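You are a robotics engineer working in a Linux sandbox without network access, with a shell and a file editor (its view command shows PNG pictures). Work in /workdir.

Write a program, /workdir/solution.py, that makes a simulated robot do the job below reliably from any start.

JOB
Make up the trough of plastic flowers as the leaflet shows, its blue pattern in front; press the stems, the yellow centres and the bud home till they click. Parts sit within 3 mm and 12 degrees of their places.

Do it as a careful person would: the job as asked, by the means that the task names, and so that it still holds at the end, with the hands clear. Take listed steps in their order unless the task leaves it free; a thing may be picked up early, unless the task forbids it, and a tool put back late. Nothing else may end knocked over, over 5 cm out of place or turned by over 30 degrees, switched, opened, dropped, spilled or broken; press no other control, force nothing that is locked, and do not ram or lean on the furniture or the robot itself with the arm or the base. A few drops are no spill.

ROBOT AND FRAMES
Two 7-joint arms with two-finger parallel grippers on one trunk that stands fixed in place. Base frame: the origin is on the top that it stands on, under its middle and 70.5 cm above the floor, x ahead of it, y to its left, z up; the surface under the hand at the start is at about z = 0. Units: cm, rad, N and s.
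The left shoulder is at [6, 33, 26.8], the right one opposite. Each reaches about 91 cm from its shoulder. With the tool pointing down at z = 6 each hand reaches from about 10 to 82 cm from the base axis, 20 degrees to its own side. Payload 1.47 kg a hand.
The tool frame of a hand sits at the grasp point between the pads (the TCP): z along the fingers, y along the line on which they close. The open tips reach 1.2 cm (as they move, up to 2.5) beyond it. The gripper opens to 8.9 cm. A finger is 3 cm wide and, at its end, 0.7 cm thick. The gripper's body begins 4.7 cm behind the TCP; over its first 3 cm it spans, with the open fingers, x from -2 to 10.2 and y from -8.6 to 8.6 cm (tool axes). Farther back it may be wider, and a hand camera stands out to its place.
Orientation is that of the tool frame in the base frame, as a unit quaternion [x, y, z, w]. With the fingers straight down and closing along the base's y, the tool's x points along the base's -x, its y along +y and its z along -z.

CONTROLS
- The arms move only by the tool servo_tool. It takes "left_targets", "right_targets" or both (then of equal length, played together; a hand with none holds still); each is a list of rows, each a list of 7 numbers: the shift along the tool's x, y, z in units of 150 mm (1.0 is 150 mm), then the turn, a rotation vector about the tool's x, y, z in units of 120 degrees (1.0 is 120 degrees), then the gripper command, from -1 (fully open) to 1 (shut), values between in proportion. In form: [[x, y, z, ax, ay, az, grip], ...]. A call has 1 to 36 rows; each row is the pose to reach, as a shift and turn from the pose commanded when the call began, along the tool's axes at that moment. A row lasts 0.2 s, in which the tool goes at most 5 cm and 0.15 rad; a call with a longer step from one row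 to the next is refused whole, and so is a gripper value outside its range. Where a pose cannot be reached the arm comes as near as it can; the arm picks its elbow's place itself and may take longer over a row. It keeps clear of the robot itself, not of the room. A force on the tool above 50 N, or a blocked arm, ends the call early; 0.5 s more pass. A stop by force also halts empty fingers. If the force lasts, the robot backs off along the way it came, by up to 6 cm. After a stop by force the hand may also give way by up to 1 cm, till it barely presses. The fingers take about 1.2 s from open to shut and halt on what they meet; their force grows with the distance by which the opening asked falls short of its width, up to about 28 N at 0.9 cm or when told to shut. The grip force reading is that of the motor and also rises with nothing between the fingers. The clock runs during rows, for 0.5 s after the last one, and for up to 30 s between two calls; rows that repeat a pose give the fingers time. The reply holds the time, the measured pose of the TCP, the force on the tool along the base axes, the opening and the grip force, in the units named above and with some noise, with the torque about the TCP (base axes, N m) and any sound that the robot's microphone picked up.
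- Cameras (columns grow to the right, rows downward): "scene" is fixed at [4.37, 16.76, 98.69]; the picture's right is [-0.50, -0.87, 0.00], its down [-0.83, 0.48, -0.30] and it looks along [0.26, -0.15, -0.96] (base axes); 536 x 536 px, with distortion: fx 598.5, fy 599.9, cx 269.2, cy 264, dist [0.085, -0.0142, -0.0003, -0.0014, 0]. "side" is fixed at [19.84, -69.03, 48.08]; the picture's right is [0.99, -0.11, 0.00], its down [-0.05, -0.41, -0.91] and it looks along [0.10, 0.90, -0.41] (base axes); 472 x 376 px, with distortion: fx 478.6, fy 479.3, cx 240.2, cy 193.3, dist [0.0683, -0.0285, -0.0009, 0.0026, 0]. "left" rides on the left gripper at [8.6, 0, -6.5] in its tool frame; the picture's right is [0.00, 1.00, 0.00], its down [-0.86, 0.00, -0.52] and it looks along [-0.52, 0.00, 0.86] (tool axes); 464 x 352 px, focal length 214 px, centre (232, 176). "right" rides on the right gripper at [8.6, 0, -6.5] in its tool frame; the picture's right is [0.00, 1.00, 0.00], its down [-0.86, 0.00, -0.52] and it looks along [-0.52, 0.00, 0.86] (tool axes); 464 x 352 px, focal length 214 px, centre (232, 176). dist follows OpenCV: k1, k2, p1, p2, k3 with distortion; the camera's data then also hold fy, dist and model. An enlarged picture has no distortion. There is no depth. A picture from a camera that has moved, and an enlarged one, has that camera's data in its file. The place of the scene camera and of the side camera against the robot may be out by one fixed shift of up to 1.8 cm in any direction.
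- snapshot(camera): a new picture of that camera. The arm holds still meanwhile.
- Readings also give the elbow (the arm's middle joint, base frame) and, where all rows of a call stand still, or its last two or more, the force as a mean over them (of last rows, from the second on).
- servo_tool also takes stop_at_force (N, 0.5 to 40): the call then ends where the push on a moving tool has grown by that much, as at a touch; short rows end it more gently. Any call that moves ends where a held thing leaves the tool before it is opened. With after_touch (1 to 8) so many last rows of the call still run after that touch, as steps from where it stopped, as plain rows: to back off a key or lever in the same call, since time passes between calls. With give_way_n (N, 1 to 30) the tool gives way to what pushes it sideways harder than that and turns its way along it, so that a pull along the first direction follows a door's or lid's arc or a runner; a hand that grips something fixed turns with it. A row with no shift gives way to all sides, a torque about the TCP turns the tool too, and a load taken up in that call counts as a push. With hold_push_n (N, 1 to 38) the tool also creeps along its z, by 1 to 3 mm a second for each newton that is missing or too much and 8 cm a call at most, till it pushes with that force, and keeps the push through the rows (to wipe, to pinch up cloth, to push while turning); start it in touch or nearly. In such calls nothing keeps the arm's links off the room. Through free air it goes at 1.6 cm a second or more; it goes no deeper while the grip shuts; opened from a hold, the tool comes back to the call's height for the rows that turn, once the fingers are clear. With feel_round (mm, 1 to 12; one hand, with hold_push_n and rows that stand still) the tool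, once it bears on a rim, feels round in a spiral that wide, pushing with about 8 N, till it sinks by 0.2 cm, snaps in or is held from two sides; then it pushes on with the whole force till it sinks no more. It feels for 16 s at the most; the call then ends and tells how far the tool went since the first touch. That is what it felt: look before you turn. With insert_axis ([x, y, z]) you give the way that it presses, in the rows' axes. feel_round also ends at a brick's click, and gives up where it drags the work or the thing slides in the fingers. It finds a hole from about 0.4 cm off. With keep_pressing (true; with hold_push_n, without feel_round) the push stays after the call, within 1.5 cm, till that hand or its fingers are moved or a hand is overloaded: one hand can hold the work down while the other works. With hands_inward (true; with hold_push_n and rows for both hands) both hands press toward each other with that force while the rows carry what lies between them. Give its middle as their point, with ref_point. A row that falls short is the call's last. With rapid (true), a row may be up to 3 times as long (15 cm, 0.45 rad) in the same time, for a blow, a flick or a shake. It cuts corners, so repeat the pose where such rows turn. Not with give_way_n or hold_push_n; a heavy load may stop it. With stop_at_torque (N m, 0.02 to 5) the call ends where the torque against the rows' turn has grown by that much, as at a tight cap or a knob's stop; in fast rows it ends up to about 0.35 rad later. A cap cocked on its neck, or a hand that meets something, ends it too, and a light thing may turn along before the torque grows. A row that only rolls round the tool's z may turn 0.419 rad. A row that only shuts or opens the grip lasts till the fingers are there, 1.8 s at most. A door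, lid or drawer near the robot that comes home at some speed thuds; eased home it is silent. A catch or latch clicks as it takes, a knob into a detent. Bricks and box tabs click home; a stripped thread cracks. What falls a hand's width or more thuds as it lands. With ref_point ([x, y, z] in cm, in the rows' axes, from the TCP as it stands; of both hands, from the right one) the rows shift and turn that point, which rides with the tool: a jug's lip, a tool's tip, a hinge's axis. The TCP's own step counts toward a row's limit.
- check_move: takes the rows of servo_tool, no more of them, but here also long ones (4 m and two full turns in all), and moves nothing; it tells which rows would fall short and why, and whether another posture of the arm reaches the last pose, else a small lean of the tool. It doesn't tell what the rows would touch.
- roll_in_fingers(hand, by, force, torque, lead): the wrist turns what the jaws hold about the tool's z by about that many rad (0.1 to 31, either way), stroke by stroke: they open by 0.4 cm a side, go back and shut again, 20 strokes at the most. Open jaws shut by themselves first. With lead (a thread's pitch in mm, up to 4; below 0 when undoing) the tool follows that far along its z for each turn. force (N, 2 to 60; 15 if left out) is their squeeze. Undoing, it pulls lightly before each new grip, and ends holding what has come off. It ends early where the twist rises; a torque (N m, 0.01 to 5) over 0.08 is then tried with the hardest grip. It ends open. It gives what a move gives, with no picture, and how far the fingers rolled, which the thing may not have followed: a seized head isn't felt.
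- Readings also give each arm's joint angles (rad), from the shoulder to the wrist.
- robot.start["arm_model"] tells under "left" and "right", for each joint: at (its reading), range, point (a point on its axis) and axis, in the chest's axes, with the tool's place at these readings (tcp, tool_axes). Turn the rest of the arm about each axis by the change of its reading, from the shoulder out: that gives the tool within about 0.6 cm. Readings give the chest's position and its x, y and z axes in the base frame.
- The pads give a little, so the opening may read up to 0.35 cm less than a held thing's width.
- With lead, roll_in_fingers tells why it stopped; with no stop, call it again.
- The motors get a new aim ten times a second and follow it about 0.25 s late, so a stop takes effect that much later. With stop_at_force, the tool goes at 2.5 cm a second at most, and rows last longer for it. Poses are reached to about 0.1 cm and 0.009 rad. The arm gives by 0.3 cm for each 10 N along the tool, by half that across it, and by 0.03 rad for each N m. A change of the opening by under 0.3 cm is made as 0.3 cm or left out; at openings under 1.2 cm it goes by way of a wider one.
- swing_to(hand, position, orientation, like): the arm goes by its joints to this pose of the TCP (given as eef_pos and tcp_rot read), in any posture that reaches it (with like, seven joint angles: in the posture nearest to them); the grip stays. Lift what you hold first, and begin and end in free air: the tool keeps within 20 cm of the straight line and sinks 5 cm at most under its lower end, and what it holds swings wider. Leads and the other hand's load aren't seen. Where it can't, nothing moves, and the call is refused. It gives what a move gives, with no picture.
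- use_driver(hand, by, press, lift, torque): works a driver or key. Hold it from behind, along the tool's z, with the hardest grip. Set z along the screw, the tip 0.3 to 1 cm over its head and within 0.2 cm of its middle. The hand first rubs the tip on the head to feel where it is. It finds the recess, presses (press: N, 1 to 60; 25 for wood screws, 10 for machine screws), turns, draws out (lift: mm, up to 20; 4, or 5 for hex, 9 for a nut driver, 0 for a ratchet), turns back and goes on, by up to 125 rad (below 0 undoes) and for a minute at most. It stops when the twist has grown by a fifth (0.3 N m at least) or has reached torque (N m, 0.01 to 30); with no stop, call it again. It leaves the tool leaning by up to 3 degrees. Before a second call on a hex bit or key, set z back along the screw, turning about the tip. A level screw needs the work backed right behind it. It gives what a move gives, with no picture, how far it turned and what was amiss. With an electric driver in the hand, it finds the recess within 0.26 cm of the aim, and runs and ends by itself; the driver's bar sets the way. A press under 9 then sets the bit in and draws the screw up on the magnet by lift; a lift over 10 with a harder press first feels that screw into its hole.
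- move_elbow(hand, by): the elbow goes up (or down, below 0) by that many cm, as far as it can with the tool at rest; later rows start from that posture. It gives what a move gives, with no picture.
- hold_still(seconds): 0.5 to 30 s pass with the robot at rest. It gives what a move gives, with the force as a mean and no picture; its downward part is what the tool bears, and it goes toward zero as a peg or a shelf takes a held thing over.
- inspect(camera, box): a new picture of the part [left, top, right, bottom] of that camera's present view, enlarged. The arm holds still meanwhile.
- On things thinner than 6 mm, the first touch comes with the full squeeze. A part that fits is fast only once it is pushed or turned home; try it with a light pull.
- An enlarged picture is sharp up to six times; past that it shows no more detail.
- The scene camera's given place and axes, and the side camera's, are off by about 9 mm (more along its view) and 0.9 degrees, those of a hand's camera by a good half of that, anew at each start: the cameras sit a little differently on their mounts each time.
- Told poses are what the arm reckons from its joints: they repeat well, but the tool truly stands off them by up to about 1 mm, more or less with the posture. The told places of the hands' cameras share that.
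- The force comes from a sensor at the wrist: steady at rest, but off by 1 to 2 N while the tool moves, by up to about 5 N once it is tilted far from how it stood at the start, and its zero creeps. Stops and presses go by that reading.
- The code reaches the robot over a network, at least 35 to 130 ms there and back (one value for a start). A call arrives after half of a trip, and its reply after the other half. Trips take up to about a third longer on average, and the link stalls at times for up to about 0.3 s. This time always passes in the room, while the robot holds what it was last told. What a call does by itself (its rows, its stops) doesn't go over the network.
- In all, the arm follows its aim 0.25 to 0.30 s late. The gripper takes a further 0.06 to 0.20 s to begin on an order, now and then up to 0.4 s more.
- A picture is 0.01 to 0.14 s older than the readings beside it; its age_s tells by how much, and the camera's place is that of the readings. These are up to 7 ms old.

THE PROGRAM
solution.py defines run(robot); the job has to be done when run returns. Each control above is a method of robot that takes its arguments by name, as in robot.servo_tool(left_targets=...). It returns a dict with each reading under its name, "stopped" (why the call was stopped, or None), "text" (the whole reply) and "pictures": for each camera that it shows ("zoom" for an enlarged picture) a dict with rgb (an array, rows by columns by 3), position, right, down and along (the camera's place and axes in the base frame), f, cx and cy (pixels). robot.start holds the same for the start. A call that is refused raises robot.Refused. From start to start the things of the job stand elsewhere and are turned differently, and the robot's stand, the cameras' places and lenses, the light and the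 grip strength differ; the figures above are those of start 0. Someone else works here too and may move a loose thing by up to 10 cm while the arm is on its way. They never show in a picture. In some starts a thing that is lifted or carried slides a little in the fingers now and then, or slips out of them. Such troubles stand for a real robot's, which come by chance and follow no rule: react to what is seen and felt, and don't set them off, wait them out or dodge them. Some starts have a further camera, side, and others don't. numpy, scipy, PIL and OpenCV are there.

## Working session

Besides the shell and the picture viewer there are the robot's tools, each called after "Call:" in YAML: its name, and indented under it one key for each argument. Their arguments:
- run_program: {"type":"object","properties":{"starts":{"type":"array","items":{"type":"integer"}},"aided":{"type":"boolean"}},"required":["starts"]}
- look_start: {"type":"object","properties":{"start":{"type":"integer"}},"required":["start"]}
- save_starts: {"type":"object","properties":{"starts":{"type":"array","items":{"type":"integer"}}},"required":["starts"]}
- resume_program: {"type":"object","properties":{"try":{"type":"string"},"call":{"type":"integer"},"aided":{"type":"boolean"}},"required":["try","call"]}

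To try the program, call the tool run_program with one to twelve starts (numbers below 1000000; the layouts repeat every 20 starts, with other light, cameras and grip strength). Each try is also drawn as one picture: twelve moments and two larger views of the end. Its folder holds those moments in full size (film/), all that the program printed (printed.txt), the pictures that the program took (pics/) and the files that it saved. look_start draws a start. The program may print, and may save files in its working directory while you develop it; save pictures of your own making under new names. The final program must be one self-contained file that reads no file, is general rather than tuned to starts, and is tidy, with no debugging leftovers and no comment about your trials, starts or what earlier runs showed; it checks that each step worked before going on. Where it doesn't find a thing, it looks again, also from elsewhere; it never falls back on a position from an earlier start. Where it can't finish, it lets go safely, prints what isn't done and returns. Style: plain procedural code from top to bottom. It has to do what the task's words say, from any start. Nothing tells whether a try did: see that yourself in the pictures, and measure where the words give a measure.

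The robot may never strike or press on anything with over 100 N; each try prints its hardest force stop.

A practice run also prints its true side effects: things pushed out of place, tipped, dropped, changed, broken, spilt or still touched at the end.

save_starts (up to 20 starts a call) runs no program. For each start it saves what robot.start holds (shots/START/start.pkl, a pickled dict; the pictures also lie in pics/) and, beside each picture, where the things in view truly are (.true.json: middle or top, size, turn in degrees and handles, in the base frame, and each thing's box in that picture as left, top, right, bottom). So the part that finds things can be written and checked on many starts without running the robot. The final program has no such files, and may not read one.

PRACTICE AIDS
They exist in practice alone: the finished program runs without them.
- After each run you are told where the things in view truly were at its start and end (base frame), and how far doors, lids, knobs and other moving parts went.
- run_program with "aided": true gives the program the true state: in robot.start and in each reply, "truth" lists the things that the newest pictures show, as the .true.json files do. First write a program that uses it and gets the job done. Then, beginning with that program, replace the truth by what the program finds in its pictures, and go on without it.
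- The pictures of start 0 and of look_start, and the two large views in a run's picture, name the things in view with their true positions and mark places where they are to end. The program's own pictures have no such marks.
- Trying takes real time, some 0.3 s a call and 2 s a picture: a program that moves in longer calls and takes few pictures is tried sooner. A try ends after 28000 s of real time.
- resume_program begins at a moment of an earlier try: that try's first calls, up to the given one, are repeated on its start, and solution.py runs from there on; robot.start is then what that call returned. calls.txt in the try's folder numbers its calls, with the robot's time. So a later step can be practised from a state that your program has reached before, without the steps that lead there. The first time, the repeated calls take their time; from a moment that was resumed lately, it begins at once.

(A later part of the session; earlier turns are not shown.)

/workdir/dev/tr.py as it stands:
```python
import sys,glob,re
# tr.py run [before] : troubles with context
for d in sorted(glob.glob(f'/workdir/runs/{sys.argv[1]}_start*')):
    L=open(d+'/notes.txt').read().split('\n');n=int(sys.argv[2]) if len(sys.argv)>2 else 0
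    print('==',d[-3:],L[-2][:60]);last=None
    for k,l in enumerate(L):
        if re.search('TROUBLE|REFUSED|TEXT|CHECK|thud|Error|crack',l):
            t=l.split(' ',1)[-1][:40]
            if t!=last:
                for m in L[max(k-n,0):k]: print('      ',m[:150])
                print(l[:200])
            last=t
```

Call:
run_program:
  starts: [72,73,74,75,76,77,78,79,81,84,87,89]
  aided: true

```text
start 72: the program ran to its end; ended at 2896 s after 1687 calls; force stops 0; side effects: none; picture: runs/033_start72/film.png
truly, at the start (base frame, cm): white flower trough middle [30.5, 13.0, 4.2], turned -90.0 degrees; leaf pair middle [25.6, 36.5, 1.7], turned -67.0 degrees; green calyx middle [18.2, 17.5, 0.9], turned -155.0 degrees; large red petal cup middle [21.1, -9.7, 2.0], turned -22.0 degrees; small red petal cup middle [20.3, -2.4, 1.8], turned 89.0 degrees; leaf pair middle [33.5, 35.5, 1.7], turned -90.0 degrees; green calyx middle [37.2, 27.4, 1.4], turned -139.0 degrees; large pink petal cup middle [31.1, -10.2, 2.0], turned 117.0 degrees; small pink petal cup middle [39.1, 12.3, 1.8], turned -103.0 degrees; leaf pair middle [42.5, 35.5, 1.7], turned -90.0 degrees; green calyx middle [44.5, 28.0, 1.4], turned -90.0 degrees; large orange petal cup middle [42.5, -9.8, 2.0], turned -90.0 degrees; small orange petal cup middle [44.5, -2.2, 1.8], turned -90.0 degrees; short green stem middle [44.0, 15.5, 6.7], turned 0.0 degrees; yellow flower centre middle [23.5, 4.6, 1.6], turned -140.0 degrees; long green stem middle [44.0, 10.5, 9.7], turned 0.0 degrees
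truly, at the end (base frame, cm): white flower trough middle [30.4, 13.0, 4.2], turned -90.0 degrees; leaf pair middle [30.4, 20.5, 9.4], turned 152.0 degrees; green calyx middle [18.2, 17.5, 0.9], turned -155.0 degrees; large red petal cup middle [30.4, 20.5, 15.1], turned 90.0 degrees; small red petal cup middle [30.5, 20.5, 15.5], turned -22.0 degrees; leaf pair middle [30.3, 13.1, 9.4], turned -20.0 degrees; green calyx middle [30.4, 20.5, 13.3], turned -88.0 degrees; large pink petal cup middle [31.1, -10.2, 2.0], turned 117.0 degrees; small pink petal cup middle [39.1, 12.3, 1.8], turned -103.0 degrees; leaf pair middle [30.4, 5.5, 9.4], turned -25.0 degrees; green calyx middle [30.4, 5.5, 16.3], turned -95.0 degrees; large orange petal cup middle [30.4, 5.5, 18.1], turned 28.0 degrees; small orange petal cup middle [30.4, 5.5, 18.5], turned 125.0 degrees; short green stem middle [30.4, 20.5, 10.4], turned 153.0 degrees; yellow flower centre middle [30.4, 20.5, 16.2], turned 35.0 degrees; long green stem middle [30.4, 13.0, 13.4], turned 153.0 degrees
green leaf: the green leaf does not sit as it should
green leaf: the fingers met something on their way to the leaf
green leaf: the fingers met something on their way to the leaf
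green leaf: the fingers met something on their way to the leaf
green leaf: the fingers met something on their way to the leaf
green leaf: the fingers met something on their way to the leaf
green leaf: the fingers met something on their way to the leaf
yellow centre: the yellow centre is not in the fingers
Not done: the green leaf of hole 2.
Not done: the green calyx of hole 2.
Not done: the pink large of hole 2.
Not done: the pink small of hole 2.
Not done: the yellow centre of hole 2.

start 73: the program ran to its end; ended at 2742 s after 1667 calls; force stops 0; side effects: none; picture: runs/033_start73/film.png
truly, at the start (base frame, cm): white flower trough middle [30.5, 13.0, 4.2], turned -90.0 degrees; leaf pair middle [20.5, 36.4, 1.7], turned -156.0 degrees; green calyx middle [20.3, 26.8, 1.4], turned 56.0 degrees; large red petal cup middle [19.6, -9.5, 2.0], turned -105.0 degrees; small red petal cup middle [21.2, 7.7, 1.8], turned -175.0 degrees; leaf pair middle [30.0, 35.7, 1.7], turned 139.0 degrees; green calyx middle [37.0, 29.0, 1.4], turned 42.0 degrees; large pink petal cup middle [29.5, -10.8, 2.0], turned -123.0 degrees; small pink petal cup middle [38.5, 14.4, 1.8], turned -166.0 degrees; leaf pair middle [42.5, 35.5, 1.7], turned -90.0 degrees; green calyx middle [44.5, 28.0, 1.4], turned -90.0 degrees; large orange petal cup middle [42.5, -9.8, 2.0], turned -90.0 degrees; small orange petal cup middle [44.5, -2.2, 1.8], turned -90.0 degrees; short green stem middle [44.0, 15.5, 6.7], turned 0.0 degrees; yellow flower centre middle [23.0, 20.6, 1.6], turned -175.0 degrees; long green stem middle [44.0, 10.5, 9.7], turned 0.0 degrees
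truly, at the end (base frame, cm): white flower trough middle [30.5, 13.0, 4.2], turned -90.0 degrees; leaf pair middle [30.5, 13.0, 9.4], turned 150.0 degrees; green calyx middle [30.4, 13.0, 19.3], turned 54.0 degrees; large red petal cup middle [30.5, 20.5, 15.1], turned -152.0 degrees; small red petal cup middle [30.5, 20.5, 15.5], turned 53.0 degrees; leaf pair middle [30.4, 20.4, 9.4], turned 150.0 degrees; green calyx middle [30.5, 20.5, 13.3], turned 53.0 degrees; large pink petal cup middle [30.4, 13.1, 21.1], turned 28.0 degrees; small pink petal cup middle [30.4, 13.0, 21.5], turned 53.0 degrees; leaf pair middle [30.4, 5.5, 9.4], turned -30.0 degrees; green calyx middle [30.5, 5.5, 16.3], turned -92.0 degrees; large orange petal cup middle [30.4, 5.6, 18.1], turned 29.0 degrees; small orange petal cup middle [30.4, 5.6, 18.5], turned -17.0 degrees; short green stem middle [30.4, 20.5, 10.4], turned 158.0 degrees; yellow flower centre middle [30.5, 13.0, 22.2], turned 51.0 degrees; long green stem middle [30.5, 13.0, 13.4], turned 150.0 degrees
green leaf: the green leaf is not where it was
yellow centre: the yellow centre is not in the fingers

start 74: the program ran to its end; ended at 3125 s after 1827 calls; force stops 0; side effects: none; picture: runs/033_start74/film.png
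truly, at the start (base frame, cm): white flower trough middle [30.5, 13.0, 4.2], turned -90.0 degrees; leaf pair middle [16.8, 35.0, 1.0], turned -80.0 degrees; green calyx middle [18.0, 23.0, 1.0], turned -169.0 degrees; large red petal cup middle [24.5, -9.8, 2.0], turned -90.0 degrees; small red petal cup middle [22.7, 3.5, 1.8], turned 177.0 degrees; leaf pair middle [33.5, 35.5, 1.7], turned -90.0 degrees; green calyx middle [38.8, 16.7, 1.4], turned 164.0 degrees; large pink petal cup middle [33.5, -9.8, 2.0], turned -90.0 degrees; small pink petal cup middle [38.1, -2.1, 1.8], turned 149.0 degrees; leaf pair middle [42.5, 35.5, 1.7], turned -90.0 degrees; green calyx middle [44.5, 28.0, 1.4], turned -90.0 degrees; large orange petal cup middle [43.6, -11.9, 2.0], turned -122.0 degrees; small orange petal cup middle [44.5, -2.2, 1.8], turned -90.0 degrees; short green stem middle [44.0, 15.5, 6.7], turned 0.0 degrees; yellow flower centre middle [21.5, -2.0, 1.6], turned -133.0 degrees; long green stem middle [44.0, 10.5, 9.7], turned 0.0 degrees
truly, at the end (base frame, cm): white flower trough middle [30.5, 13.0, 4.2], turned -90.0 degrees; leaf pair middle [30.5, 13.0, 9.4], turned 34.0 degrees; green calyx middle [18.0, 23.0, 1.0], turned -169.0 degrees; large red petal cup middle [30.6, 20.5, 15.1], turned 150.0 degrees; small red petal cup middle [30.6, 20.5, 15.5], turned -92.0 degrees; leaf pair middle [30.5, 5.4, 9.4], turned -30.0 degrees; green calyx middle [30.5, 20.5, 13.3], turned -160.0 degrees; large pink petal cup middle [33.5, -9.8, 2.0], turned -90.0 degrees; small pink petal cup middle [36.6, -2.1, 1.8], turned 69.0 degrees; leaf pair middle [30.5, 20.5, 9.4], turned 150.0 degrees; green calyx middle [30.5, 5.5, 16.3], turned -93.0 degrees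; large orange petal cup middle [30.5, 5.6, 18.1], turned 27.0 degrees; small orange petal cup middle [30.4, 5.5, 18.5], turned -92.0 degrees; short green stem middle [30.5, 20.5, 10.4], turned -25.0 degrees; yellow flower centre middle [30.5, 5.5, 19.2], turned -36.0 degrees; long green stem middle [30.5, 13.0, 13.4], turned 144.0 degrees
green leaf: the green leaf does not sit as it should
green leaf: the green leaf is not where it was
green leaf: the fingers met something on their way to the leaf
green leaf: the fingers met something on their way to the leaf
green leaf: the fingers met something on their way to the leaf
green leaf: the fingers met something on their way to the leaf
green leaf: the fingers met something on their way to the leaf
Not done: the green leaf of hole 2.
Not done: the green calyx of hole 2.
Not done: the pink large of hole 2.
Not done: the pink small of hole 2.
Not done: the yellow centre of hole 2.

start 75: the program ran to its end; ended at 2322 s after 1483 calls; force stops 0; side effects: none; picture: runs/033_start75/film.png
truly, at the start (base frame, cm): white flower trough middle [19.9, 10.7, 4.2], turned -177.0 degrees; leaf pair middle [21.1, 30.3, 1.7], turned 22.0 degrees; green calyx middle [13.1, 22.0, 0.6], turned 38.0 degrees; large red petal cup middle [15.1, -16.0, 2.0], turned 87.0 degrees; small red petal cup middle [24.4, -7.7, 1.8], turned 142.0 degrees; leaf pair middle [28.5, 30.5, 1.7], turned -90.0 degrees; green calyx middle [28.9, 23.4, 1.4], turned -173.0 degrees; large pink petal cup middle [28.5, -14.8, 2.0], turned -90.0 degrees; small pink petal cup middle [32.9, -4.2, 1.8], turned 12.0 degrees; leaf pair middle [37.5, 30.5, 1.7], turned -90.0 degrees; green calyx middle [39.5, 23.0, 1.4], turned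 -90.0 degrees; large orange petal cup middle [37.5, -14.8, 2.0], turned -90.0 degrees; small orange petal cup middle [39.5, -7.2, 1.8], turned -90.0 degrees; short green stem middle [39.0, 10.5, 6.7], turned 0.0 degrees; yellow flower centre middle [23.9, 24.3, 1.6], turned -171.0 degrees; long green stem middle [39.0, 5.5, 9.7], turned 0.0 degrees
truly, at the end (base frame, cm): white flower trough middle [25.6, 8.0, 4.2], turned -90.0 degrees; leaf pair middle [25.5, 8.0, 9.4], turned -30.0 degrees; green calyx middle [25.6, 8.1, 19.3], turned -18.0 degrees; large red petal cup middle [25.5, 15.5, 15.1], turned -33.0 degrees; small red petal cup middle [25.5, 15.6, 15.5], turned -91.0 degrees; leaf pair middle [25.6, 0.5, 9.4], turned -31.0 degrees; green calyx middle [25.6, 0.6, 16.3], turned -165.0 degrees; large pink petal cup middle [25.6, 8.1, 21.1], turned 30.0 degrees; small pink petal cup middle [25.6, 8.0, 21.5], turned -92.0 degrees; leaf pair middle [25.6, 15.5, 9.4], turned -28.0 degrees; green calyx middle [25.6, 15.5, 13.3], turned -94.0 degrees; large orange petal cup middle [25.6, 0.6, 18.1], turned 29.0 degrees; small orange petal cup middle [25.6, 0.6, 18.5], turned -19.0 degrees; short green stem middle [25.6, 15.5, 10.4], turned 40.0 degrees; yellow flower centre middle [25.6, 15.5, 16.2], turned -63.0 degrees; long green stem middle [25.6, 8.0, 13.4], turned 58.0 degrees
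green calyx: the green calyx is not where it was
green calyx: the green calyx is not where it was

start 76: the program ran to its end; ended at 2211 s after 1433 calls; force stops 0; side effects: none; picture: runs/033_start76/film.png
truly, at the start (base frame, cm): white flower trough middle [30.5, 13.0, 4.2], turned -90.0 degrees; leaf pair middle [21.3, 36.1, 1.7], turned 82.0 degrees; green calyx middle [23.0, 22.7, 1.4], turned 112.0 degrees; large red petal cup middle [24.5, -9.8, 2.0], turned -90.0 degrees; small red petal cup middle [19.2, 3.1, 1.8], turned 106.0 degrees; leaf pair middle [33.5, 35.5, 1.7], turned -90.0 degrees; green calyx middle [38.2, 26.0, 1.4], turned 110.0 degrees; large pink petal cup middle [33.5, -9.8, 2.0], turned -90.0 degrees; small pink petal cup middle [38.0, 10.8, 1.8], turned 93.0 degrees; leaf pair middle [42.5, 35.5, 1.7], turned -90.0 degrees; green calyx middle [45.2, 26.5, 1.4], turned 35.0 degrees; large orange petal cup middle [42.7, -11.9, 2.0], turned -41.0 degrees; small orange petal cup middle [45.7, -2.9, 1.8], turned -173.0 degrees; short green stem middle [44.0, 15.5, 6.7], turned 0.0 degrees; yellow flower centre middle [19.4, -4.3, 1.6], turned 81.0 degrees; long green stem middle [44.0, 10.5, 9.7], turned 0.0 degrees
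truly, at the end (base frame, cm): white flower trough middle [30.5, 13.0, 4.2], turned -90.0 degrees; leaf pair middle [30.5, 20.5, 9.4], turned -31.0 degrees; green calyx middle [30.5, 13.0, 19.3], turned -18.0 degrees; large red petal cup middle [30.5, 20.5, 15.1], turned -86.0 degrees; small red petal cup middle [30.6, 20.5, 15.5], turned -19.0 degrees; leaf pair middle [30.5, 13.0, 9.4], turned 149.0 degrees; green calyx middle [30.5, 20.5, 13.3], turned 128.0 degrees; large pink petal cup middle [30.4, 13.0, 21.1], turned -30.0 degrees; small pink petal cup middle [30.4, 13.1, 21.5], turned -165.0 degrees; leaf pair middle [30.5, 5.5, 9.4], turned -30.0 degrees; green calyx middle [30.5, 5.5, 16.3], turned 53.0 degrees; large orange petal cup middle [30.5, 5.6, 18.1], turned -150.0 degrees; small orange petal cup middle [30.6, 5.5, 18.5], turned -164.0 degrees; short green stem middle [30.5, 20.5, 10.4], turned 129.0 degrees; yellow flower centre middle [30.5, 20.5, 16.2], turned -76.0 degrees; long green stem middle [30.5, 13.0, 13.4], turned -102.0 degrees
setting up: the left hand cannot get over the bench
red large: the large does not go on

start 77: the program ran to its end; ended at 2273 s after 1375 calls; force stops 0; side effects: none; picture: runs/033_start77/film.png
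truly, at the start (base frame, cm): white flower trough middle [30.5, 13.0, 4.2], turned -90.0 degrees; leaf pair middle [27.8, 36.6, 1.7], turned 125.0 degrees; green calyx middle [19.3, 29.8, 1.4], turned 62.0 degrees; large red petal cup middle [24.5, -9.8, 2.0], turned -90.0 degrees; small red petal cup middle [25.4, -2.9, 1.8], turned 106.0 degrees; leaf pair middle [33.5, 35.5, 1.7], turned -90.0 degrees; green calyx middle [34.1, 28.4, 1.4], turned 153.0 degrees; large pink petal cup middle [32.7, -10.7, 2.0], turned 11.0 degrees; small pink petal cup middle [32.9, -2.7, 1.8], turned -33.0 degrees; leaf pair middle [42.5, 35.5, 1.7], turned -90.0 degrees; green calyx middle [44.5, 28.0, 1.4], turned -90.0 degrees; large orange petal cup middle [49.2, -13.0, 1.5], turned 5.0 degrees; small orange petal cup middle [44.5, -2.2, 1.8], turned -90.0 degrees; short green stem middle [44.0, 15.5, 6.7], turned 0.0 degrees; yellow flower centre middle [25.6, 26.4, 1.6], turned 121.0 degrees; long green stem middle [44.0, 10.5, 9.7], turned 0.0 degrees
truly, at the end (base frame, cm): white flower trough middle [30.5, 13.0, 4.2], turned -90.0 degrees; leaf pair middle [30.5, 20.5, 9.4], turned -31.0 degrees; green calyx middle [30.5, 13.0, 19.3], turned 55.0 degrees; large red petal cup middle [30.4, 20.5, 15.1], turned 89.0 degrees; small red petal cup middle [30.5, 20.5, 15.5], turned -164.0 degrees; leaf pair middle [30.5, 13.0, 9.4], turned -30.0 degrees; green calyx middle [30.5, 20.5, 13.3], turned -166.0 degrees; large pink petal cup middle [30.5, 13.0, 21.1], turned -91.0 degrees; small pink petal cup middle [30.5, 13.0, 21.5], turned -20.0 degrees; leaf pair middle [30.5, 5.4, 9.4], turned -28.0 degrees; green calyx middle [30.5, 5.5, 16.3], turned -90.0 degrees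; large orange petal cup middle [30.5, 5.5, 18.1], turned -30.0 degrees; small orange petal cup middle [30.5, 5.5, 18.5], turned 54.0 degrees; short green stem middle [30.5, 20.5, 10.4], turned 164.0 degrees; yellow flower centre middle [30.5, 20.5, 16.2], turned -38.0 degrees; long green stem middle [30.5, 13.0, 13.4], turned 147.0 degrees
yellow centre: there is no free way for the left arm

start 78: the program ran to its end; ended at 3546 s after 1999 calls; force stops 0; side effects: none; picture: runs/033_start78/film.png
truly, at the start (base frame, cm): white flower trough middle [30.5, 23.0, 4.2], turned -90.0 degrees; leaf pair middle [17.5, 46.2, 0.9], turned 25.0 degrees; green calyx middle [29.6, 43.4, 1.4], turned 90.0 degrees; large red petal cup middle [24.5, 0.2, 2.0], turned -90.0 degrees; small red petal cup middle [17.5, 33.9, 1.1], turned -148.0 degrees; leaf pair middle [33.5, 45.5, 1.7], turned -90.0 degrees; green calyx middle [33.2, 37.8, 1.4], turned 133.0 degrees; large pink petal cup middle [33.5, 0.2, 2.0], turned -90.0 degrees; small pink petal cup middle [35.5, 7.8, 1.8], turned -90.0 degrees; leaf pair middle [39.6, 46.3, 1.7], turned 132.0 degrees; green calyx middle [45.7, 34.8, 1.4], turned 77.0 degrees; large orange petal cup middle [42.5, 0.2, 2.0], turned -90.0 degrees; small orange petal cup middle [44.5, 7.8, 1.8], turned -90.0 degrees; short green stem middle [44.0, 25.5, 6.7], turned 0.0 degrees; yellow flower centre middle [20.2, 41.1, 1.6], turned -106.0 degrees; long green stem middle [44.0, 20.5, 9.7], turned 0.0 degrees
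truly, at the end (base frame, cm): white flower trough middle [30.5, 23.0, 4.2], turned -90.0 degrees; leaf pair middle [17.5, 46.2, 0.9], turned 25.0 degrees; green calyx middle [29.6, 43.4, 1.4], turned 90.0 degrees; large red petal cup middle [24.5, 0.2, 2.0], turned -90.0 degrees; small red petal cup middle [17.5, 33.9, 1.1], turned -149.0 degrees; leaf pair middle [33.5, 45.5, 1.7], turned -90.0 degrees; green calyx middle [33.2, 37.8, 1.4], turned 133.0 degrees; large pink petal cup middle [33.5, 0.2, 2.0], turned -90.0 degrees; small pink petal cup middle [35.5, 7.8, 1.8], turned -90.0 degrees; leaf pair middle [39.6, 46.3, 1.7], turned 132.0 degrees; green calyx middle [45.9, 34.2, 1.4], turned 67.0 degrees; large orange petal cup middle [42.5, 0.2, 2.0], turned -90.0 degrees; small orange petal cup middle [44.5, 7.8, 1.8], turned -90.0 degrees; short green stem middle [30.5, 30.5, 10.4], turned 148.0 degrees; yellow flower centre middle [20.2, 41.0, 1.6], turned -106.0 degrees; long green stem middle [44.0, 20.5, 9.7], turned 0.0 degrees
green medium: the medium does not go on
green medium: the medium does not go on
green medium: the medium has turned in the fingers
green medium: the medium cannot be brought to its place in this hold
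green medium: the medium cannot be brought to its place in this hold
green medium: the medium cannot be brought to its place in this hold
green medium: the medium cannot be brought to its place in this hold
green long: the medium cannot be brought to its place in this hold
green long: the medium cannot be brought to its place in this hold
green long: the medium cannot be brought to its place in this hold
green long: the medium cannot be brought to its place in this hold
green long: the medium cannot be brought to its place in this hold
green long: the medium cannot be brought to its place in this hold
green long: the medium cannot be brought to its place in this hold
green leaf: the medium cannot be brought to its place in this hold
green leaf: the medium cannot be brought to its place in this hold
green leaf: the medium cannot be brought to its place in this hold
green leaf: the medium cannot be brought to its place in this hold
green leaf: the medium cannot be brought to its place in this hold
green leaf: the medium cannot be brought to its place in this hold
green leaf: the medium cannot be brought to its place in this hold
green bud: the medium cannot be brought to its place in this hold
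green bud: the medium cannot be brought to its place in this hold
green bud: the medium cannot be brought to its place in this hold
green bud: the medium cannot be brought to its place in this hold
green bud: the medium cannot be brought to its place in this hold
green bud: the medium cannot be brought to its place in this hold
green bud: the medium cannot be brought to its place in this hold
Not done: the green medium of hole 3.
Not done: the green long of hole 2.
Not done: the green leaf of hole 1.
Not done: the green leaf of hole 3.
Not done: the green leaf of hole 2.
Not done: the green calyx of hole 1.
Not done: the green calyx of hole 3.
Not done: the green calyx of hole 2.
Not done: the red large of hole 1.
Not done: the orange large of hole 3.
Not done: the pink large of hole 2.
Not done: the red small of hole 1.
Not done: the orange small of hole 3.
Not done: the pink small of hole 2.
Not done: the yellow centre of hole 1.
Not done: the yellow centre of hole 3.
Not done: the yellow centre of hole 2.
Not done: the green bud of hole 4.

start 79: the program ran to its end; ended at 4 s after 2 calls; force stops 0; side effects: none; picture: runs/033_start79/film.png
truly, at the start (base frame, cm): white flower trough middle [30.5, 8.0, 4.2], turned -90.0 degrees; leaf pair middle [21.3, 30.2, 1.7], turned -113.0 degrees; green calyx middle [23.5, 10.0, 1.4], turned 5.0 degrees; large red petal cup middle [24.5, -14.8, 2.0], turned -90.0 degrees; small red petal cup middle [18.1, 0.6, 1.4], turned -143.0 degrees; leaf pair middle [29.8, 30.0, 1.7], turned -28.0 degrees; green calyx middle [39.3, 5.1, 1.4], turned -94.0 degrees; large pink petal cup middle [33.5, -14.8, 2.0], turned -90.0 degrees; small pink petal cup middle [39.1, -0.8, 1.8], turned -166.0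 degrees; leaf pair middle [42.5, 30.5, 1.7], turned -90.0 degrees; green calyx middle [44.5, 23.0, 1.4], turned -90.0 degrees; large orange petal cup middle [46.1, -17.6, 2.0], turned 87.0 degrees; small orange petal cup middle [45.5, -10.7, 1.8], turned -164.0 degrees; short green stem middle [44.0, 10.5, 6.7], turned 0.0 degrees; yellow flower centre middle [19.4, -7.6, 1.6], turned -102.0 degrees; long green stem middle [44.0, 5.5, 9.7], turned 0.0 degrees
truly, at the end (base frame, cm): white flower trough middle [30.5, 8.0, 4.2], turned -90.0 degrees; leaf pair middle [21.3, 30.2, 1.7], turned -113.0 degrees; green calyx middle [23.5, 10.0, 1.4], turned 5.0 degrees; large red petal cup middle [24.5, -14.8, 2.0], turned -90.0 degrees; small red petal cup middle [18.1, 0.6, 1.4], turned -143.0 degrees; leaf pair middle [29.8, 30.0, 1.7], turned -28.0 degrees; green calyx middle [39.3, 5.1, 1.4], turned -94.0 degrees; large pink petal cup middle [33.5, -14.8, 2.0], turned -90.0 degrees; small pink petal cup middle [39.1, -0.8, 1.8], turned -166.0 degrees; leaf pair middle [42.5, 30.5, 1.7], turned -90.0 degrees; green calyx middle [44.5, 23.0, 1.4], turned -90.0 degrees; large orange petal cup middle [46.1, -17.6, 2.0], turned 87.0 degrees; small orange petal cup middle [45.5, -10.7, 1.8], turned -164.0 degrees; short green stem middle [44.0, 10.5, 6.7], turned 0.0 degrees; yellow flower centre middle [19.4, -7.6, 1.6], turned -102.0 degrees; long green stem middle [44.0, 5.5, 9.7], turned 0.0 degrees
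setting up: there is no free way for the left arm
setting up: there is no free way for the left arm
setting up: there is no free way for the left arm
setting up: there is no free way for the left arm
setting up: there is no free way for the left arm
Stopped: the things on the bench were not found.
Not done: the green short of hole 1.
Not done: the green medium of hole 3.
Not done: the green long of hole 2.
Not done: the green leaf of hole 1.
Not done: the green leaf of hole 3.
Not done: the green leaf of hole 2.
Not done: the green calyx of hole 1.
Not done: the green calyx of hole 3.
Not done: the green calyx of hole 2.
Not done: the red large of hole 1.
Not done: the orange large of hole 3.
Not done: the pink large of hole 2.
Not done: the red small of hole 1.
Not done: the orange small of hole 3.
Not done: the pink small of hole 2.
Not done: the yellow centre of hole 1.
Not done: the yellow centre of hole 3.
Not done: the yellow centre of hole 2.
Not done: the green bud of hole 4.

start 81: the program ran to its end; ended at 483 s after 324 calls; force stops 0; side effects: none; picture: runs/033_start81/film.png
truly, at the start (base frame, cm): white flower trough middle [30.5, 18.0, 4.2], turned -90.0 degrees; leaf pair middle [23.2, 41.5, 1.7], turned 87.0 degrees; green calyx middle [29.0, 35.6, 1.4], turned -172.0 degrees; large red petal cup middle [19.1, -7.0, 2.0], turned 88.0 degrees; small red petal cup middle [17.5, 6.2, 1.1], turned 43.0 degrees; leaf pair middle [33.5, 40.5, 1.7], turned -90.0 degrees; green calyx middle [38.6, 30.3, 1.4], turned -101.0 degrees; large pink petal cup middle [30.5, -5.4, 2.0], turned -4.0 degrees; small pink petal cup middle [39.2, 13.2, 1.8], turned 83.0 degrees; leaf pair middle [42.5, 40.5, 1.7], turned -90.0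 degrees; green calyx middle [44.5, 33.0, 1.4], turned -90.0 degrees; large orange petal cup middle [42.5, -4.8, 2.0], turned -90.0 degrees; small orange petal cup middle [44.5, 2.8, 1.8], turned -90.0 degrees; short green stem middle [44.0, 20.5, 6.7], turned 0.0 degrees; yellow flower centre middle [16.8, 36.7, 0.8], turned -177.0 degrees; long green stem middle [44.0, 15.5, 9.7], turned 0.0 degrees
truly, at the end (base frame, cm): white flower trough middle [30.5, 18.0, 4.2], turned -90.0 degrees; leaf pair middle [23.2, 41.5, 1.7], turned 87.0 degrees; green calyx middle [29.0, 35.6, 1.4], turned -172.0 degrees; large red petal cup middle [19.1, -7.0, 2.0], turned 88.0 degrees; small red petal cup middle [17.5, 6.2, 1.1], turned 43.0 degrees; leaf pair middle [33.5, 40.5, 1.7], turned -90.0 degrees; green calyx middle [38.6, 30.3, 1.4], turned -101.0 degrees; large pink petal cup middle [30.5, -5.4, 2.0], turned -4.0 degrees; small pink petal cup middle [39.2, 13.2, 1.8], turned 83.0 degrees; leaf pair middle [42.5, 40.5, 1.7], turned -90.0 degrees; green calyx middle [44.5, 33.0, 1.4], turned -90.0 degrees; large orange petal cup middle [42.5, -4.8, 2.0], turned -90.0 degrees; small orange petal cup middle [44.5, 2.8, 1.8], turned -90.0 degrees; short green stem middle [44.0, 20.5, 6.7], turned 0.0 degrees; yellow flower centre middle [16.8, 36.7, 0.8], turned -177.0 degrees; long green stem middle [44.0, 15.5, 9.7], turned 0.0 degrees
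setting up: the holes of the trough were not found
setting up: the holes of the trough were not found
setting up: the holes of the trough were not found
setting up: the holes of the trough were not found
setting up: the holes of the trough were not found
Stopped: the things on the bench were not found.
Not done: the green short of hole 1.
Not done: the green medium of hole 3.
Not done: the green long of hole 2.
Not done: the green leaf of hole 1.
Not done: the green leaf of hole 3.
Not done: the green leaf of hole 2.
Not done: the green calyx of hole 1.
Not done: the green calyx of hole 3.
Not done: the green calyx of hole 2.
Not done: the red large of hole 1.
Not done: the orange large of hole 3.
Not done: the pink large of hole 2.
Not done: the red small of hole 1.
Not done: the orange small of hole 3.
Not done: the pink small of hole 2.
Not done: the yellow centre of hole 1.
Not done: the yellow centre of hole 3.
Not done: the yellow centre of hole 2.
Not done: the green bud of hole 4.

start 84: the program ran to its end; ended at 3144 s after 1690 calls; force stops 0; side effects: none; picture: runs/033_start84/film.png
truly, at the start (base frame, cm): white flower trough middle [25.5, 23.0, 4.2], turned -90.0 degrees; leaf pair middle [19.5, 45.5, 1.7], turned -90.0 degrees; green calyx middle [15.9, 30.6, 1.4], turned 174.0 degrees; large red petal cup middle [14.9, 0.6, 2.0], turned 5.0 degrees; small red petal cup middle [23.6, 7.6, 1.8], turned -130.0 degrees; leaf pair middle [28.5, 45.5, 1.7], turned -90.0 degrees; green calyx middle [33.2, 43.9, 1.4], turned 87.0 degrees; large pink petal cup middle [28.5, 0.2, 2.0], turned -90.0 degrees; small pink petal cup middle [33.9, 8.5, 1.8], turned -76.0 degrees; leaf pair middle [37.5, 45.5, 1.7], turned -90.0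 degrees; green calyx middle [39.5, 38.0, 1.4], turned -90.0 degrees; large orange petal cup middle [37.5, 0.2, 2.0], turned -90.0 degrees; small orange petal cup middle [39.5, 7.8, 1.8], turned -90.0 degrees; short green stem middle [39.0, 25.5, 6.7], turned 0.0 degrees; yellow flower centre middle [16.8, 35.8, 1.6], turned -124.0 degrees; long green stem middle [39.0, 20.5, 9.7], turned 0.0 degrees
truly, at the end (base frame, cm): white flower trough middle [25.5, 23.0, 4.2], turned -90.0 degrees; leaf pair middle [25.4, 23.0, 9.4], turned -30.0 degrees; green calyx middle [15.9, 30.6, 1.4], turned 174.0 degrees; large red petal cup middle [25.5, 30.5, 15.1], turned -30.0 degrees; small red petal cup middle [25.5, 30.5, 15.5], turned -21.0 degrees; leaf pair middle [25.5, 15.5, 9.4], turned -28.0 degrees; green calyx middle [25.5, 15.5, 16.3], turned -20.0 degrees; large pink petal cup middle [28.5, 0.2, 2.0], turned -90.0 degrees; small pink petal cup middle [33.9, 8.5, 1.8], turned -76.0 degrees; leaf pair middle [25.5, 30.5, 9.4], turned -32.0 degrees; green calyx middle [25.5, 30.5, 13.3], turned -20.0 degrees; large orange petal cup middle [25.6, 15.5, 18.1], turned 149.0 degrees; small orange petal cup middle [25.5, 15.5, 18.5], turned -91.0 degrees; short green stem middle [25.5, 30.5, 10.4], turned -91.0 degrees; yellow flower centre middle [25.5, 30.5, 16.2], turned 12.0 degrees; long green stem middle [25.5, 23.0, 13.4], turned 158.0 degrees
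green short: there is no free way for the left arm
green calyx: there is no hold for the green calyx
green calyx: no green calyx is in sight and within reach
green calyx: no green calyx is in sight and within reach
green calyx: no green calyx is in sight and within reach
green calyx: no green calyx is in sight and within reach
green calyx: no green calyx is in sight and within reach
green calyx: no green calyx is in sight and within reach
Not done: the green calyx of hole 2.
Not done: the pink large of hole 2.
Not done: the pink small of hole 2.
Not done: the yellow centre of hole 2.

start 87: the program ran to its end; ended at 4089 s after 2338 calls; force stops 0; side effects: none; picture: runs/033_start87/film.png
truly, at the start (base frame, cm): white flower trough middle [30.5, 13.0, 4.2], turned -90.0 degrees; leaf pair middle [24.5, 35.5, 1.7], turned -90.0 degrees; green calyx middle [17.8, 23.6, 0.6], turned -107.0 degrees; large red petal cup middle [24.5, -9.8, 2.0], turned -90.0 degrees; small red petal cup middle [23.8, -1.2, 1.8], turned -85.0 degrees; leaf pair middle [33.5, 35.5, 1.7], turned -90.0 degrees; green calyx middle [37.8, 29.7, 1.4], turned -6.0 degrees; large pink petal cup middle [33.5, -9.8, 2.0], turned -90.0 degrees; small pink petal cup middle [35.5, -2.2, 1.8], turned -90.0 degrees; leaf pair middle [42.5, 35.5, 1.7], turned -90.0 degrees; green calyx middle [44.5, 28.0, 1.4], turned -90.0 degrees; large orange petal cup middle [42.5, -9.8, 2.0], turned -90.0 degrees; small orange petal cup middle [44.5, -2.2, 1.8], turned -90.0 degrees; short green stem middle [44.0, 15.5, 6.7], turned 0.0 degrees; yellow flower centre middle [27.9, 31.9, 1.6], turned -133.0 degrees; long green stem middle [44.0, 10.5, 9.7], turned 0.0 degrees
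truly, at the end (base frame, cm): white flower trough middle [30.5, 13.0, 4.2], turned -90.0 degrees; leaf pair middle [30.5, 20.5, 9.4], turned 147.0 degrees; green calyx middle [17.8, 23.6, 0.6], turned -107.0 degrees; large red petal cup middle [30.6, 20.5, 15.1], turned 31.0 degrees; small red petal cup middle [30.5, 20.5, 15.5], turned 122.0 degrees; leaf pair middle [30.5, 13.0, 9.4], turned 150.0 degrees; green calyx middle [30.5, 20.5, 13.3], turned -91.0 degrees; large pink petal cup middle [33.5, -9.8, 2.0], turned -90.0 degrees; small pink petal cup middle [35.5, -2.2, 1.8], turned -90.0 degrees; leaf pair middle [30.5, 5.4, 9.4], turned -31.0 degrees; green calyx middle [30.5, 5.5, 16.3], turned -93.0 degrees; large orange petal cup middle [30.6, 5.5, 18.1], turned -92.0 degrees; small orange petal cup middle [30.6, 5.5, 18.5], turned -167.0 degrees; short green stem middle [30.6, 20.5, 10.4], turned -16.0 degrees; yellow flower centre middle [30.6, 20.5, 16.2], turned 44.0 degrees; long green stem middle [30.5, 13.0, 13.4], turned -88.0 degrees
setting up: the left hand cannot get over the bench
green leaf: the green leaf does not sit as it should
green leaf: the leaf does not go on
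green leaf: the leaf has turned in the fingers
green calyx: swing_to was refused: it found no way there; nothing moved
green calyx: swing_to was refused: it found no way there; nothing moved
green calyx: swing_to was refused: it found no way there; nothing moved
green calyx: swing_to was refused: it found no way there; nothing moved
green calyx: swing_to was refused: it found no way there; nothing moved
green calyx: swing_to was refused: it found no way there; nothing moved
green calyx: swing_to was refused: it found no way there; nothing moved
yellow centre: no hold for the centre could be settled on
yellow centre: no hold for the centre could be settled on
Not done: the green calyx of hole 2.
Not done: the pink large of hole 2.
Not done: the pink small of hole 2.
Not done: the yellow centre of hole 2.

start 89: the program ran to its end; ended at 2087 s after 1340 calls; force stops 0; side effects: none; picture: runs/033_start89/film.png
truly, at the start (base frame, cm): white flower trough middle [30.5, 8.0, 4.2], turned -90.0 degrees; leaf pair middle [24.5, 30.5, 1.7], turned -90.0 degrees; green calyx middle [18.1, 5.5, 0.9], turned 120.0 degrees; large red petal cup middle [18.0, -16.1, 1.5], turned 36.0 degrees; small red petal cup middle [18.3, -4.0, 1.5], turned -65.0 degrees; leaf pair middle [33.5, 30.5, 1.7], turned -90.0 degrees; green calyx middle [39.6, 2.0, 1.4], turned 56.0 degrees; large pink petal cup middle [33.5, -14.8, 2.0], turned -90.0 degrees; small pink petal cup middle [35.5, -7.2, 1.8], turned -90.0 degrees; leaf pair middle [42.5, 30.5, 1.7], turned -90.0 degrees; green calyx middle [44.5, 23.0, 1.4], turned -90.0 degrees; large orange petal cup middle [42.5, -14.8, 2.0], turned -90.0 degrees; small orange petal cup middle [44.5, -5.6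, 1.8], turned -13.0 degrees; short green stem middle [44.0, 10.5, 6.7], turned 0.0 degrees; yellow flower centre middle [25.4, 24.5, 1.6], turned 122.0 degrees; long green stem middle [44.0, 5.5, 9.7], turned 0.0 degrees
truly, at the end (base frame, cm): white flower trough middle [30.5, 8.0, 4.2], turned -90.0 degrees; leaf pair middle [30.5, 8.0, 9.4], turned 150.0 degrees; green calyx middle [30.5, 8.0, 19.3], turned 124.0 degrees; large red petal cup middle [30.4, 15.5, 15.1], turned 29.0 degrees; small red petal cup middle [30.4, 15.5, 15.5], turned -19.0 degrees; leaf pair middle [30.5, 0.4, 9.4], turned 149.0 degrees; green calyx middle [30.5, 15.5, 13.3], turned -90.0 degrees; large pink petal cup middle [30.5, 8.1, 21.1], turned 29.0 degrees; small pink petal cup middle [30.5, 8.1, 21.5], turned 124.0 degrees; leaf pair middle [30.5, 15.5, 9.4], turned 149.0 degrees; green calyx middle [30.5, 0.5, 16.3], turned -91.0 degrees; large orange petal cup middle [30.5, 0.6, 18.1], turned 149.0 degrees; small orange petal cup middle [30.5, 0.5, 18.5], turned -20.0 degrees; short green stem middle [30.5, 15.5, 10.4], turned 154.0 degrees; yellow flower centre middle [30.5, 15.5, 16.2], turned 41.0 degrees; long green stem middle [30.5, 8.0, 13.4], turned 140.0 degrees
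```

```bash
cd /workdir; python dev/tr.py 033 2 | cut -c1-170 | awk '!seen[substr($0,index($0," ")+1,60)]++ || /^==/' | head -150
```

```text
== t72 2896 END swings 111
       105 missing []
177 TEXT None ['right hand out of reach, approached as far as the arm can: row 2 (row 2: the arm would meet the other arm; short by 2.1 cm and 0.0 rad)']
       804 examine-leaf s1.00 [30.3  12.98  9.31] d [-0.12 -0.02 -0.12] r [ 0.  1. 10.] T1
       804 SEAT leaf 1 [-0.1  -0.08 -0.12] T1 spin 10 False
804 TROUBLE the green leaf does not sit as it should
       898 found [] []
       958 examine-leaf s0.99 [30.4  13.03  9.39] d [0.09 0.04 0.08] r [-0. -0. -0.] T0
970 TROUBLE the fingers met something on their way to the leaf
       2548 GRIP centre yellow left c27 lean 45 yaw 30 w1.61 gap 1.57 F27.6 [ 0.3 -1.   1. ] off [0.02 0.03 0.04] stage
       2551 grasp-centre s1.00 w1.00 [-0.05 -0.01  2.88] d [ 0.01 -0.01 -0.  ] r [ 0. -0. -0.] gap 1.57
2558 TEXT stopped in row 14 (left hand): the held thing left the tool; the commanded pose is now the measured one ['stopped in row 14 (left hand): the held thing left the
       2558 TEXT stopped in row 14 (left hand): the held thing left the tool; the commanded pose is now the measured one ['stopped in row 14 (left hand): the
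2558 ['heard: thud']
       2558 ['heard: thud']
2558 TROUBLE the yellow centre is not in the fingers
== t73 2742 END swings 119
       545 SEAT leaf 0 [-0.04 -0.08 -0.15] T0 spin 0 False
       567 examine-leaf s0.26 [40.24 38.42  3.77] d [-2.28  2.93  2.12] r [-72.  11.  21.] T72
567 TROUBLE the green leaf is not where it was
       758 SEAT leaf 2 [-0.07 -0.01 -0.2 ] T0 spin -0 False
       817 examine-leaf s0.85 [20.48 36.4   1.64] d [-0.04  0.07 -0.  ] r [ 0. -0.  0.] T0
831 TEXT stopped in row 1 (right hand): the held thing left the tool; the commanded pose is now the measured one ['stopped in row 1 (right hand): the held thing left the 
       1905 GRIP centre yellow right c64 lean 16 yaw 246 w1.60 gap 1.56 F27.8 [ 0.3 -0.1  0.5] off [ 0.04 -0.06 -0.05] stage
       1908 grasp-centre s1.00 w1.00 [-0.09  0.03  2.67] d [-0.03  0.03  0.11] r [-0. -0.  1.] gap 1.56
1915 TEXT stopped in row 8 (right hand): the held thing left the tool; the commanded pose is now the measured one ['stopped in row 8 (right hand): the held thing left the
       1915 TEXT stopped in row 8 (right hand): the held thing left the tool; the commanded pose is now the measured one ['stopped in row 8 (right hand): the
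== t74 3125 END swings 156
       983 examine-leaf s0.95 [35.63 31.75  1.79] d [-0.27  0.54  0.13] r [-66. -38.   1.] T76
       1004 examine-leaf s0.96 [35.69 31.73  1.78] d [ 0.06 -0.02 -0.01] r [-0.  0.  0.] T76
       1178 examine-leaf s0.99 [30.39 13.14  9.33] d [-0.05  0.11 -0.1 ] r [ 0. -0. 43.] T0
       1178 SEAT leaf 1 [-0.1   0.07 -0.1 ] T0 spin 43 False
       1460 SEAT leaf 2 [ 0.06 -0.04 -0.15] T0 spin -0 False
       1492 examine-leaf s0.35 [30.39 13.19  9.26] d [ 0.    0.05 -0.07] r [3. 1. 2.] T3
       1597 found [('leaf', 'green', array([30.62, 12.97,  9.16]), 2)] []
       1619 examine-leaf s0.98 [30.55 13.04  9.22] d [-0.07  0.07  0.06] r [-2. -0. -0.] T0
== t75 2322 END swings 62
       1157 examine-calyx s0.99 [25.61  0.6  16.31] d [0.03 0.02 0.12] r [-1.  1. -1.] T2
       1157 SEAT calyx 2 [-0.01  0.02  0.12] T2 spin -1 False
1188 TEXT None ["right hand out of reach, approached as far as the arm can: row 3 (row 3: the arm would meet the robot's body; short by 0.6 cm and 0.0 rad)"]
       1188 TEXT None ["right hand out of reach, approached as far as the arm can: row 3 (row 3: the arm would meet the robot's body; short by 0.6 cm and 0.0
       1193 examine-calyx s0.52 [13.01 22.04  0.61] d [-0.19  0.06  0.04] r [0. 0. 0.] T0
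1193 TROUBLE the green calyx is not where it was
== t76 2211 END swings 78
2 TEXT None ['head pan, tilt: [0.33, 1.07]']
       92 TEXT None ['head pan, tilt: [0.33, 1.07]']
       94 TEXT None ['head pan, tilt: [0.33, 1.07]']
95 TROUBLE the left hand cannot get over the bench
       95 TROUBLE the left hand cannot get over the bench
       1396 thread (-2, 0) left 2.45 entry 2.49 lean 0 yaw 94 off [-0.02  0.01] [-0.3 -0.3  1.3]
       1397 TEXT None ['head pan, tilt: [0.33, 1.07]']
1397 TROUBLE the large does not go on
       1397 TROUBLE the large does not go on
== t77 2273 END swings 81
       1791 push 6 True [-1.8 -2.8 26.2] [ 0.05  0.09 -0.16]
       1856 examine-centre s1.00 [16.44 11.26  0.81] d [-0.01 -0.04 -0.24] r [54. -4. -8.] T90
1856 TROUBLE there is no free way for the left arm
== t78 3546 END swings 309
       648 grasp-medium s0.84 w0.84 [-0.72  0.04 11.57] d [-0.01  0.    0.01] r [-0. -0.  1.] gap 0.84
       656 thread (0, -1) left 1.74 entry 2.50 lean 4 yaw 268 off [ 0.07 -0.03] [-0.1 -0.6  0. ]
657 TROUBLE the medium does not go on
       808 grasp-medium s0.60 w0.60 [ 1.23 -0.01  8.15] d [ 0.76 -0.05 -1.58] r [ 0.  8. -0.] gap 0.84
       808 grasp-medium s0.85 w0.85 [0.74 0.02 9.15] d [ 0.26 -0.02 -0.58] r [0. 4. 0.] gap 0.84
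808 TROUBLE the medium has turned in the fingers
       905 trough [30.48 23.02  0.8 ] -90.00000000000001 33.705284118652344 [30.56 22.99  0.8 ]
       905 found [('centre', 'yellow', array([19.9 , 41.17,  1.7 ]), 100)] []
905 TROUBLE the medium cannot be brought to its place in this hold
== t79 4 END swings None
== t81 482 END swings 36
98 TROUBLE the holes of the trough were not found
== t84 3144 END swings 151
       93 missing []
       175 examine-centre s0.98 [16.75 35.83  1.63] d [ 0.01 -0.13 -0.13] r [5. 7. 1.] T89
175 CHECK right hand would fall short: row 2 (row 2: the arm would meet the robot's body; short by 0.6 cm and 0.0 rad; another posture of the arm reaches the last pose) [
       291 GRIP centre yellow left c77 lean 14 yaw 146 w1.60 gap 1.6 F27.9 [-0.1 -0.2 -0.2] off [-0.06 -0.04 -0.03] stage
       294 grasp-centre s1.00 w1.00 [-0.06  0.05  2.62] d [-0.01  0.04  0.05] r [-1. -0.  3.] gap 1.6
317 TEXT None ["left hand out of reach, approached as far as the arm can: row 2 (row 2: the arm would meet the robot's body; short by 1.8 cm and 0.105 rad)"]
       317 TEXT None ["left hand out of reach, approached as far as the arm can: row 2 (row 2: the arm would meet the robot's body; short by 1.8 cm and 0.105
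       1428 examine-calyx s0.98 [25.53 15.64 16.22] d [ 0.03  0.08 -0.01] r [-0.  0. -0.] T1
       1428 SEAT calyx 2 [-0.08  0.02 -0.01] T1 spin -0 False
1501 CHECK right hand would fall short: row 2, 3 (row 2: the arm would meet the robot's body; short by 2.5 cm and 0.0 rad; no clear posture reaches the last pose from her
       1501 CHECK right hand would fall short: row 2, 3 (row 2: the arm would meet the robot's body; short by 2.5 cm and 0.0 rad; no clear posture reaches th
1501 TROUBLE there is no hold for the green calyx
       1607 found [] []
       1644 examine-calyx s0.86 [15.82 30.72  1.38] d [0.02 0.   0.  ] r [ 0. -0. -0.] T0
1644 TROUBLE no green calyx is in sight and within reach
== t87 4089 END swings 237
       761 examine-leaf s0.98 [30.38  5.39  9.36] d [-0.08 -0.07 -0.07] r [ -1.   0. -11.] T1
       761 SEAT leaf 2 [-0.03 -0.12 -0.07] T1 spin -11 False
       1243 thread (2, 0) left 9.49 entry 13.74 lean 15 yaw 328 off [ 0.02 -0.04] [-1.3 -0.2 -0.6]
       1246 thread (-2, 0) left 9.78 entry 13.74 lean 15 yaw 328 off [0.06 0.  ] [-2.3  0.1 -0.4]
1247 TROUBLE the leaf does not go on
       1260 grasp-leaf s0.64 w0.64 [ 0.71 -0.09  3.2 ] d [ 0.07 -0.04 -0.27] r [ 0. -0. -1.] gap 1.94
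       1260 grasp-leaf s1.00 w1.00 [ 0.83 -0.1   3.12] d [ 0.18 -0.05 -0.35] r [ 1.  7. -1.] gap 1.94
1260 TROUBLE the leaf has turned in the fingers
       1623 examine-calyx s0.98 [30.48  5.43 16.31] d [ 0.01 -0.04  0.08] r [ 0.  0. -1.] T1
       1623 SEAT calyx 2 [0.03 0.   0.08] T1 spin -1 False
       1684 CHECK right hand would fall short: row 2, 3 (row 2: the arm would meet the robot's body; short by 1.7 cm and 0.0 rad; no clear posture reaches th
       1695 examine-calyx s0.97 [17.82 23.65  0.58] d [ 0.11  0.01 -0.  ] r [ 0.  0. -0.] T0
1712 REFUSED swing_to was refused: it found no way there; nothing moved [ 0.65  0.68  0.94  1.83 -0.92  0.96  1.69] [ 0.8   0.56  0.74  1.86 -0.79  0.88  1.63]
       1712 REFUSED swing_to was refused: it found no way there; nothing moved [ 0.65  0.68  0.94  1.83 -0.92  0.96  1.69] [ 0.8   0.56  0.74  1.86 -0.79  0.
1712 TROUBLE swing_to was refused: it found no way there; nothing moved
       1806 trough [30.43 13.06  0.8 ] -90.00000000000001 25.459823608398438 [30.48 12.87  0.8 ]
       1806 found [] []
       1860 REFUSED swing_to was refused: it found no way there; nothing moved [ 0.81  0.53  0.72  1.87 -0.79  0.88  1.62] [ 0.81  0.55  0.74  1.88 -0.81  0.
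       1936 trough [30.43 13.06  0.8 ] -90.00000000000001 24.698827743530273 [30.48 12.87  0.8 ]
       1936 found [] []
       1979 TEXT None ['right hand out of reach, approached as far as the arm can: row 5 (row 5: the arm would meet the other arm; short by 0.6 cm and 0.017 
       1979 REFUSED swing_to was refused: it found no way there; nothing moved [ 0.74  0.56  0.81  1.88 -0.85  0.9   1.67] [ 0.81  0.55  0.74  1.88 -0.81  0.
       2054 trough [30.43 13.06  0.8 ] -90.00000000000001 24.976459503173828 [30.48 12.87  0.8 ]
       2054 found [] []
       2135 CHECK right hand would fall short: row 2 (row 2: the arm would meet the robot's body; short by 2.5 cm and 0.0 rad; no clear posture reaches the l
       2143 CHECK right hand would fall short: row 2, 3 (row 2: the arm would meet the robot's body; short by 1.6 cm and 0.0 rad; no clear posture reaches th
       2222 REFUSED swing_to was refused: it found no way there; nothing moved [ 1.54 -0.32  0.19  2.92  2.61 -0.87  2.48] [ 2.39 -0.4  -0.55  2.97  2.42 -1.
       2346 trough [30.43 13.06  0.8 ] -90.00000000000001 24.645347595214844 [30.48 12.87  0.8 ]
       2346 found [] []
       2401 REFUSED swing_to was refused: it found no way there; nothing moved [ 1.55 -0.32  0.17  2.92  2.61 -0.88  2.48] [ 2.39 -0.4  -0.55  2.97  2.42 -1.
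       2524 trough [30.43 13.06  0.8 ] -90.00000000000001 25.514808654785156 [30.48 12.87  0.8 ]
       2524 found [] []
       2579 REFUSED swing_to was refused: it found no way there; nothing moved [ 1.5  -0.32  0.21  2.92  2.62 -0.87  2.46] [ 2.39 -0.4  -0.55  2.97  2.42 -1.
       2689 trough [30.43 13.06  0.8 ] -90.00000000000001 25.31411361694336 [30.48 12.87  0.8 ]
       2689 found [] []
       2737 REFUSED swing_to was refused: it found no way there; nothing moved [ 1.51 -0.32  0.21  2.92  2.62 -0.87  2.47] [ 2.39 -0.4  -0.55  2.97  2.42 -1.
       3390 examine-centre s1.00 [17.01 -1.89  0.86] d [-0.01 -0.02  0.01] r [-1. -0. -0.] T87
       3435 examine-centre s1.00 [17.03 -1.87  0.83] d [ 0.01  0.02 -0.02] r [1. 0. 0.] T88
3435 TROUBLE no hold for the centre could be settled on
== t89 2087 END swings 47
```

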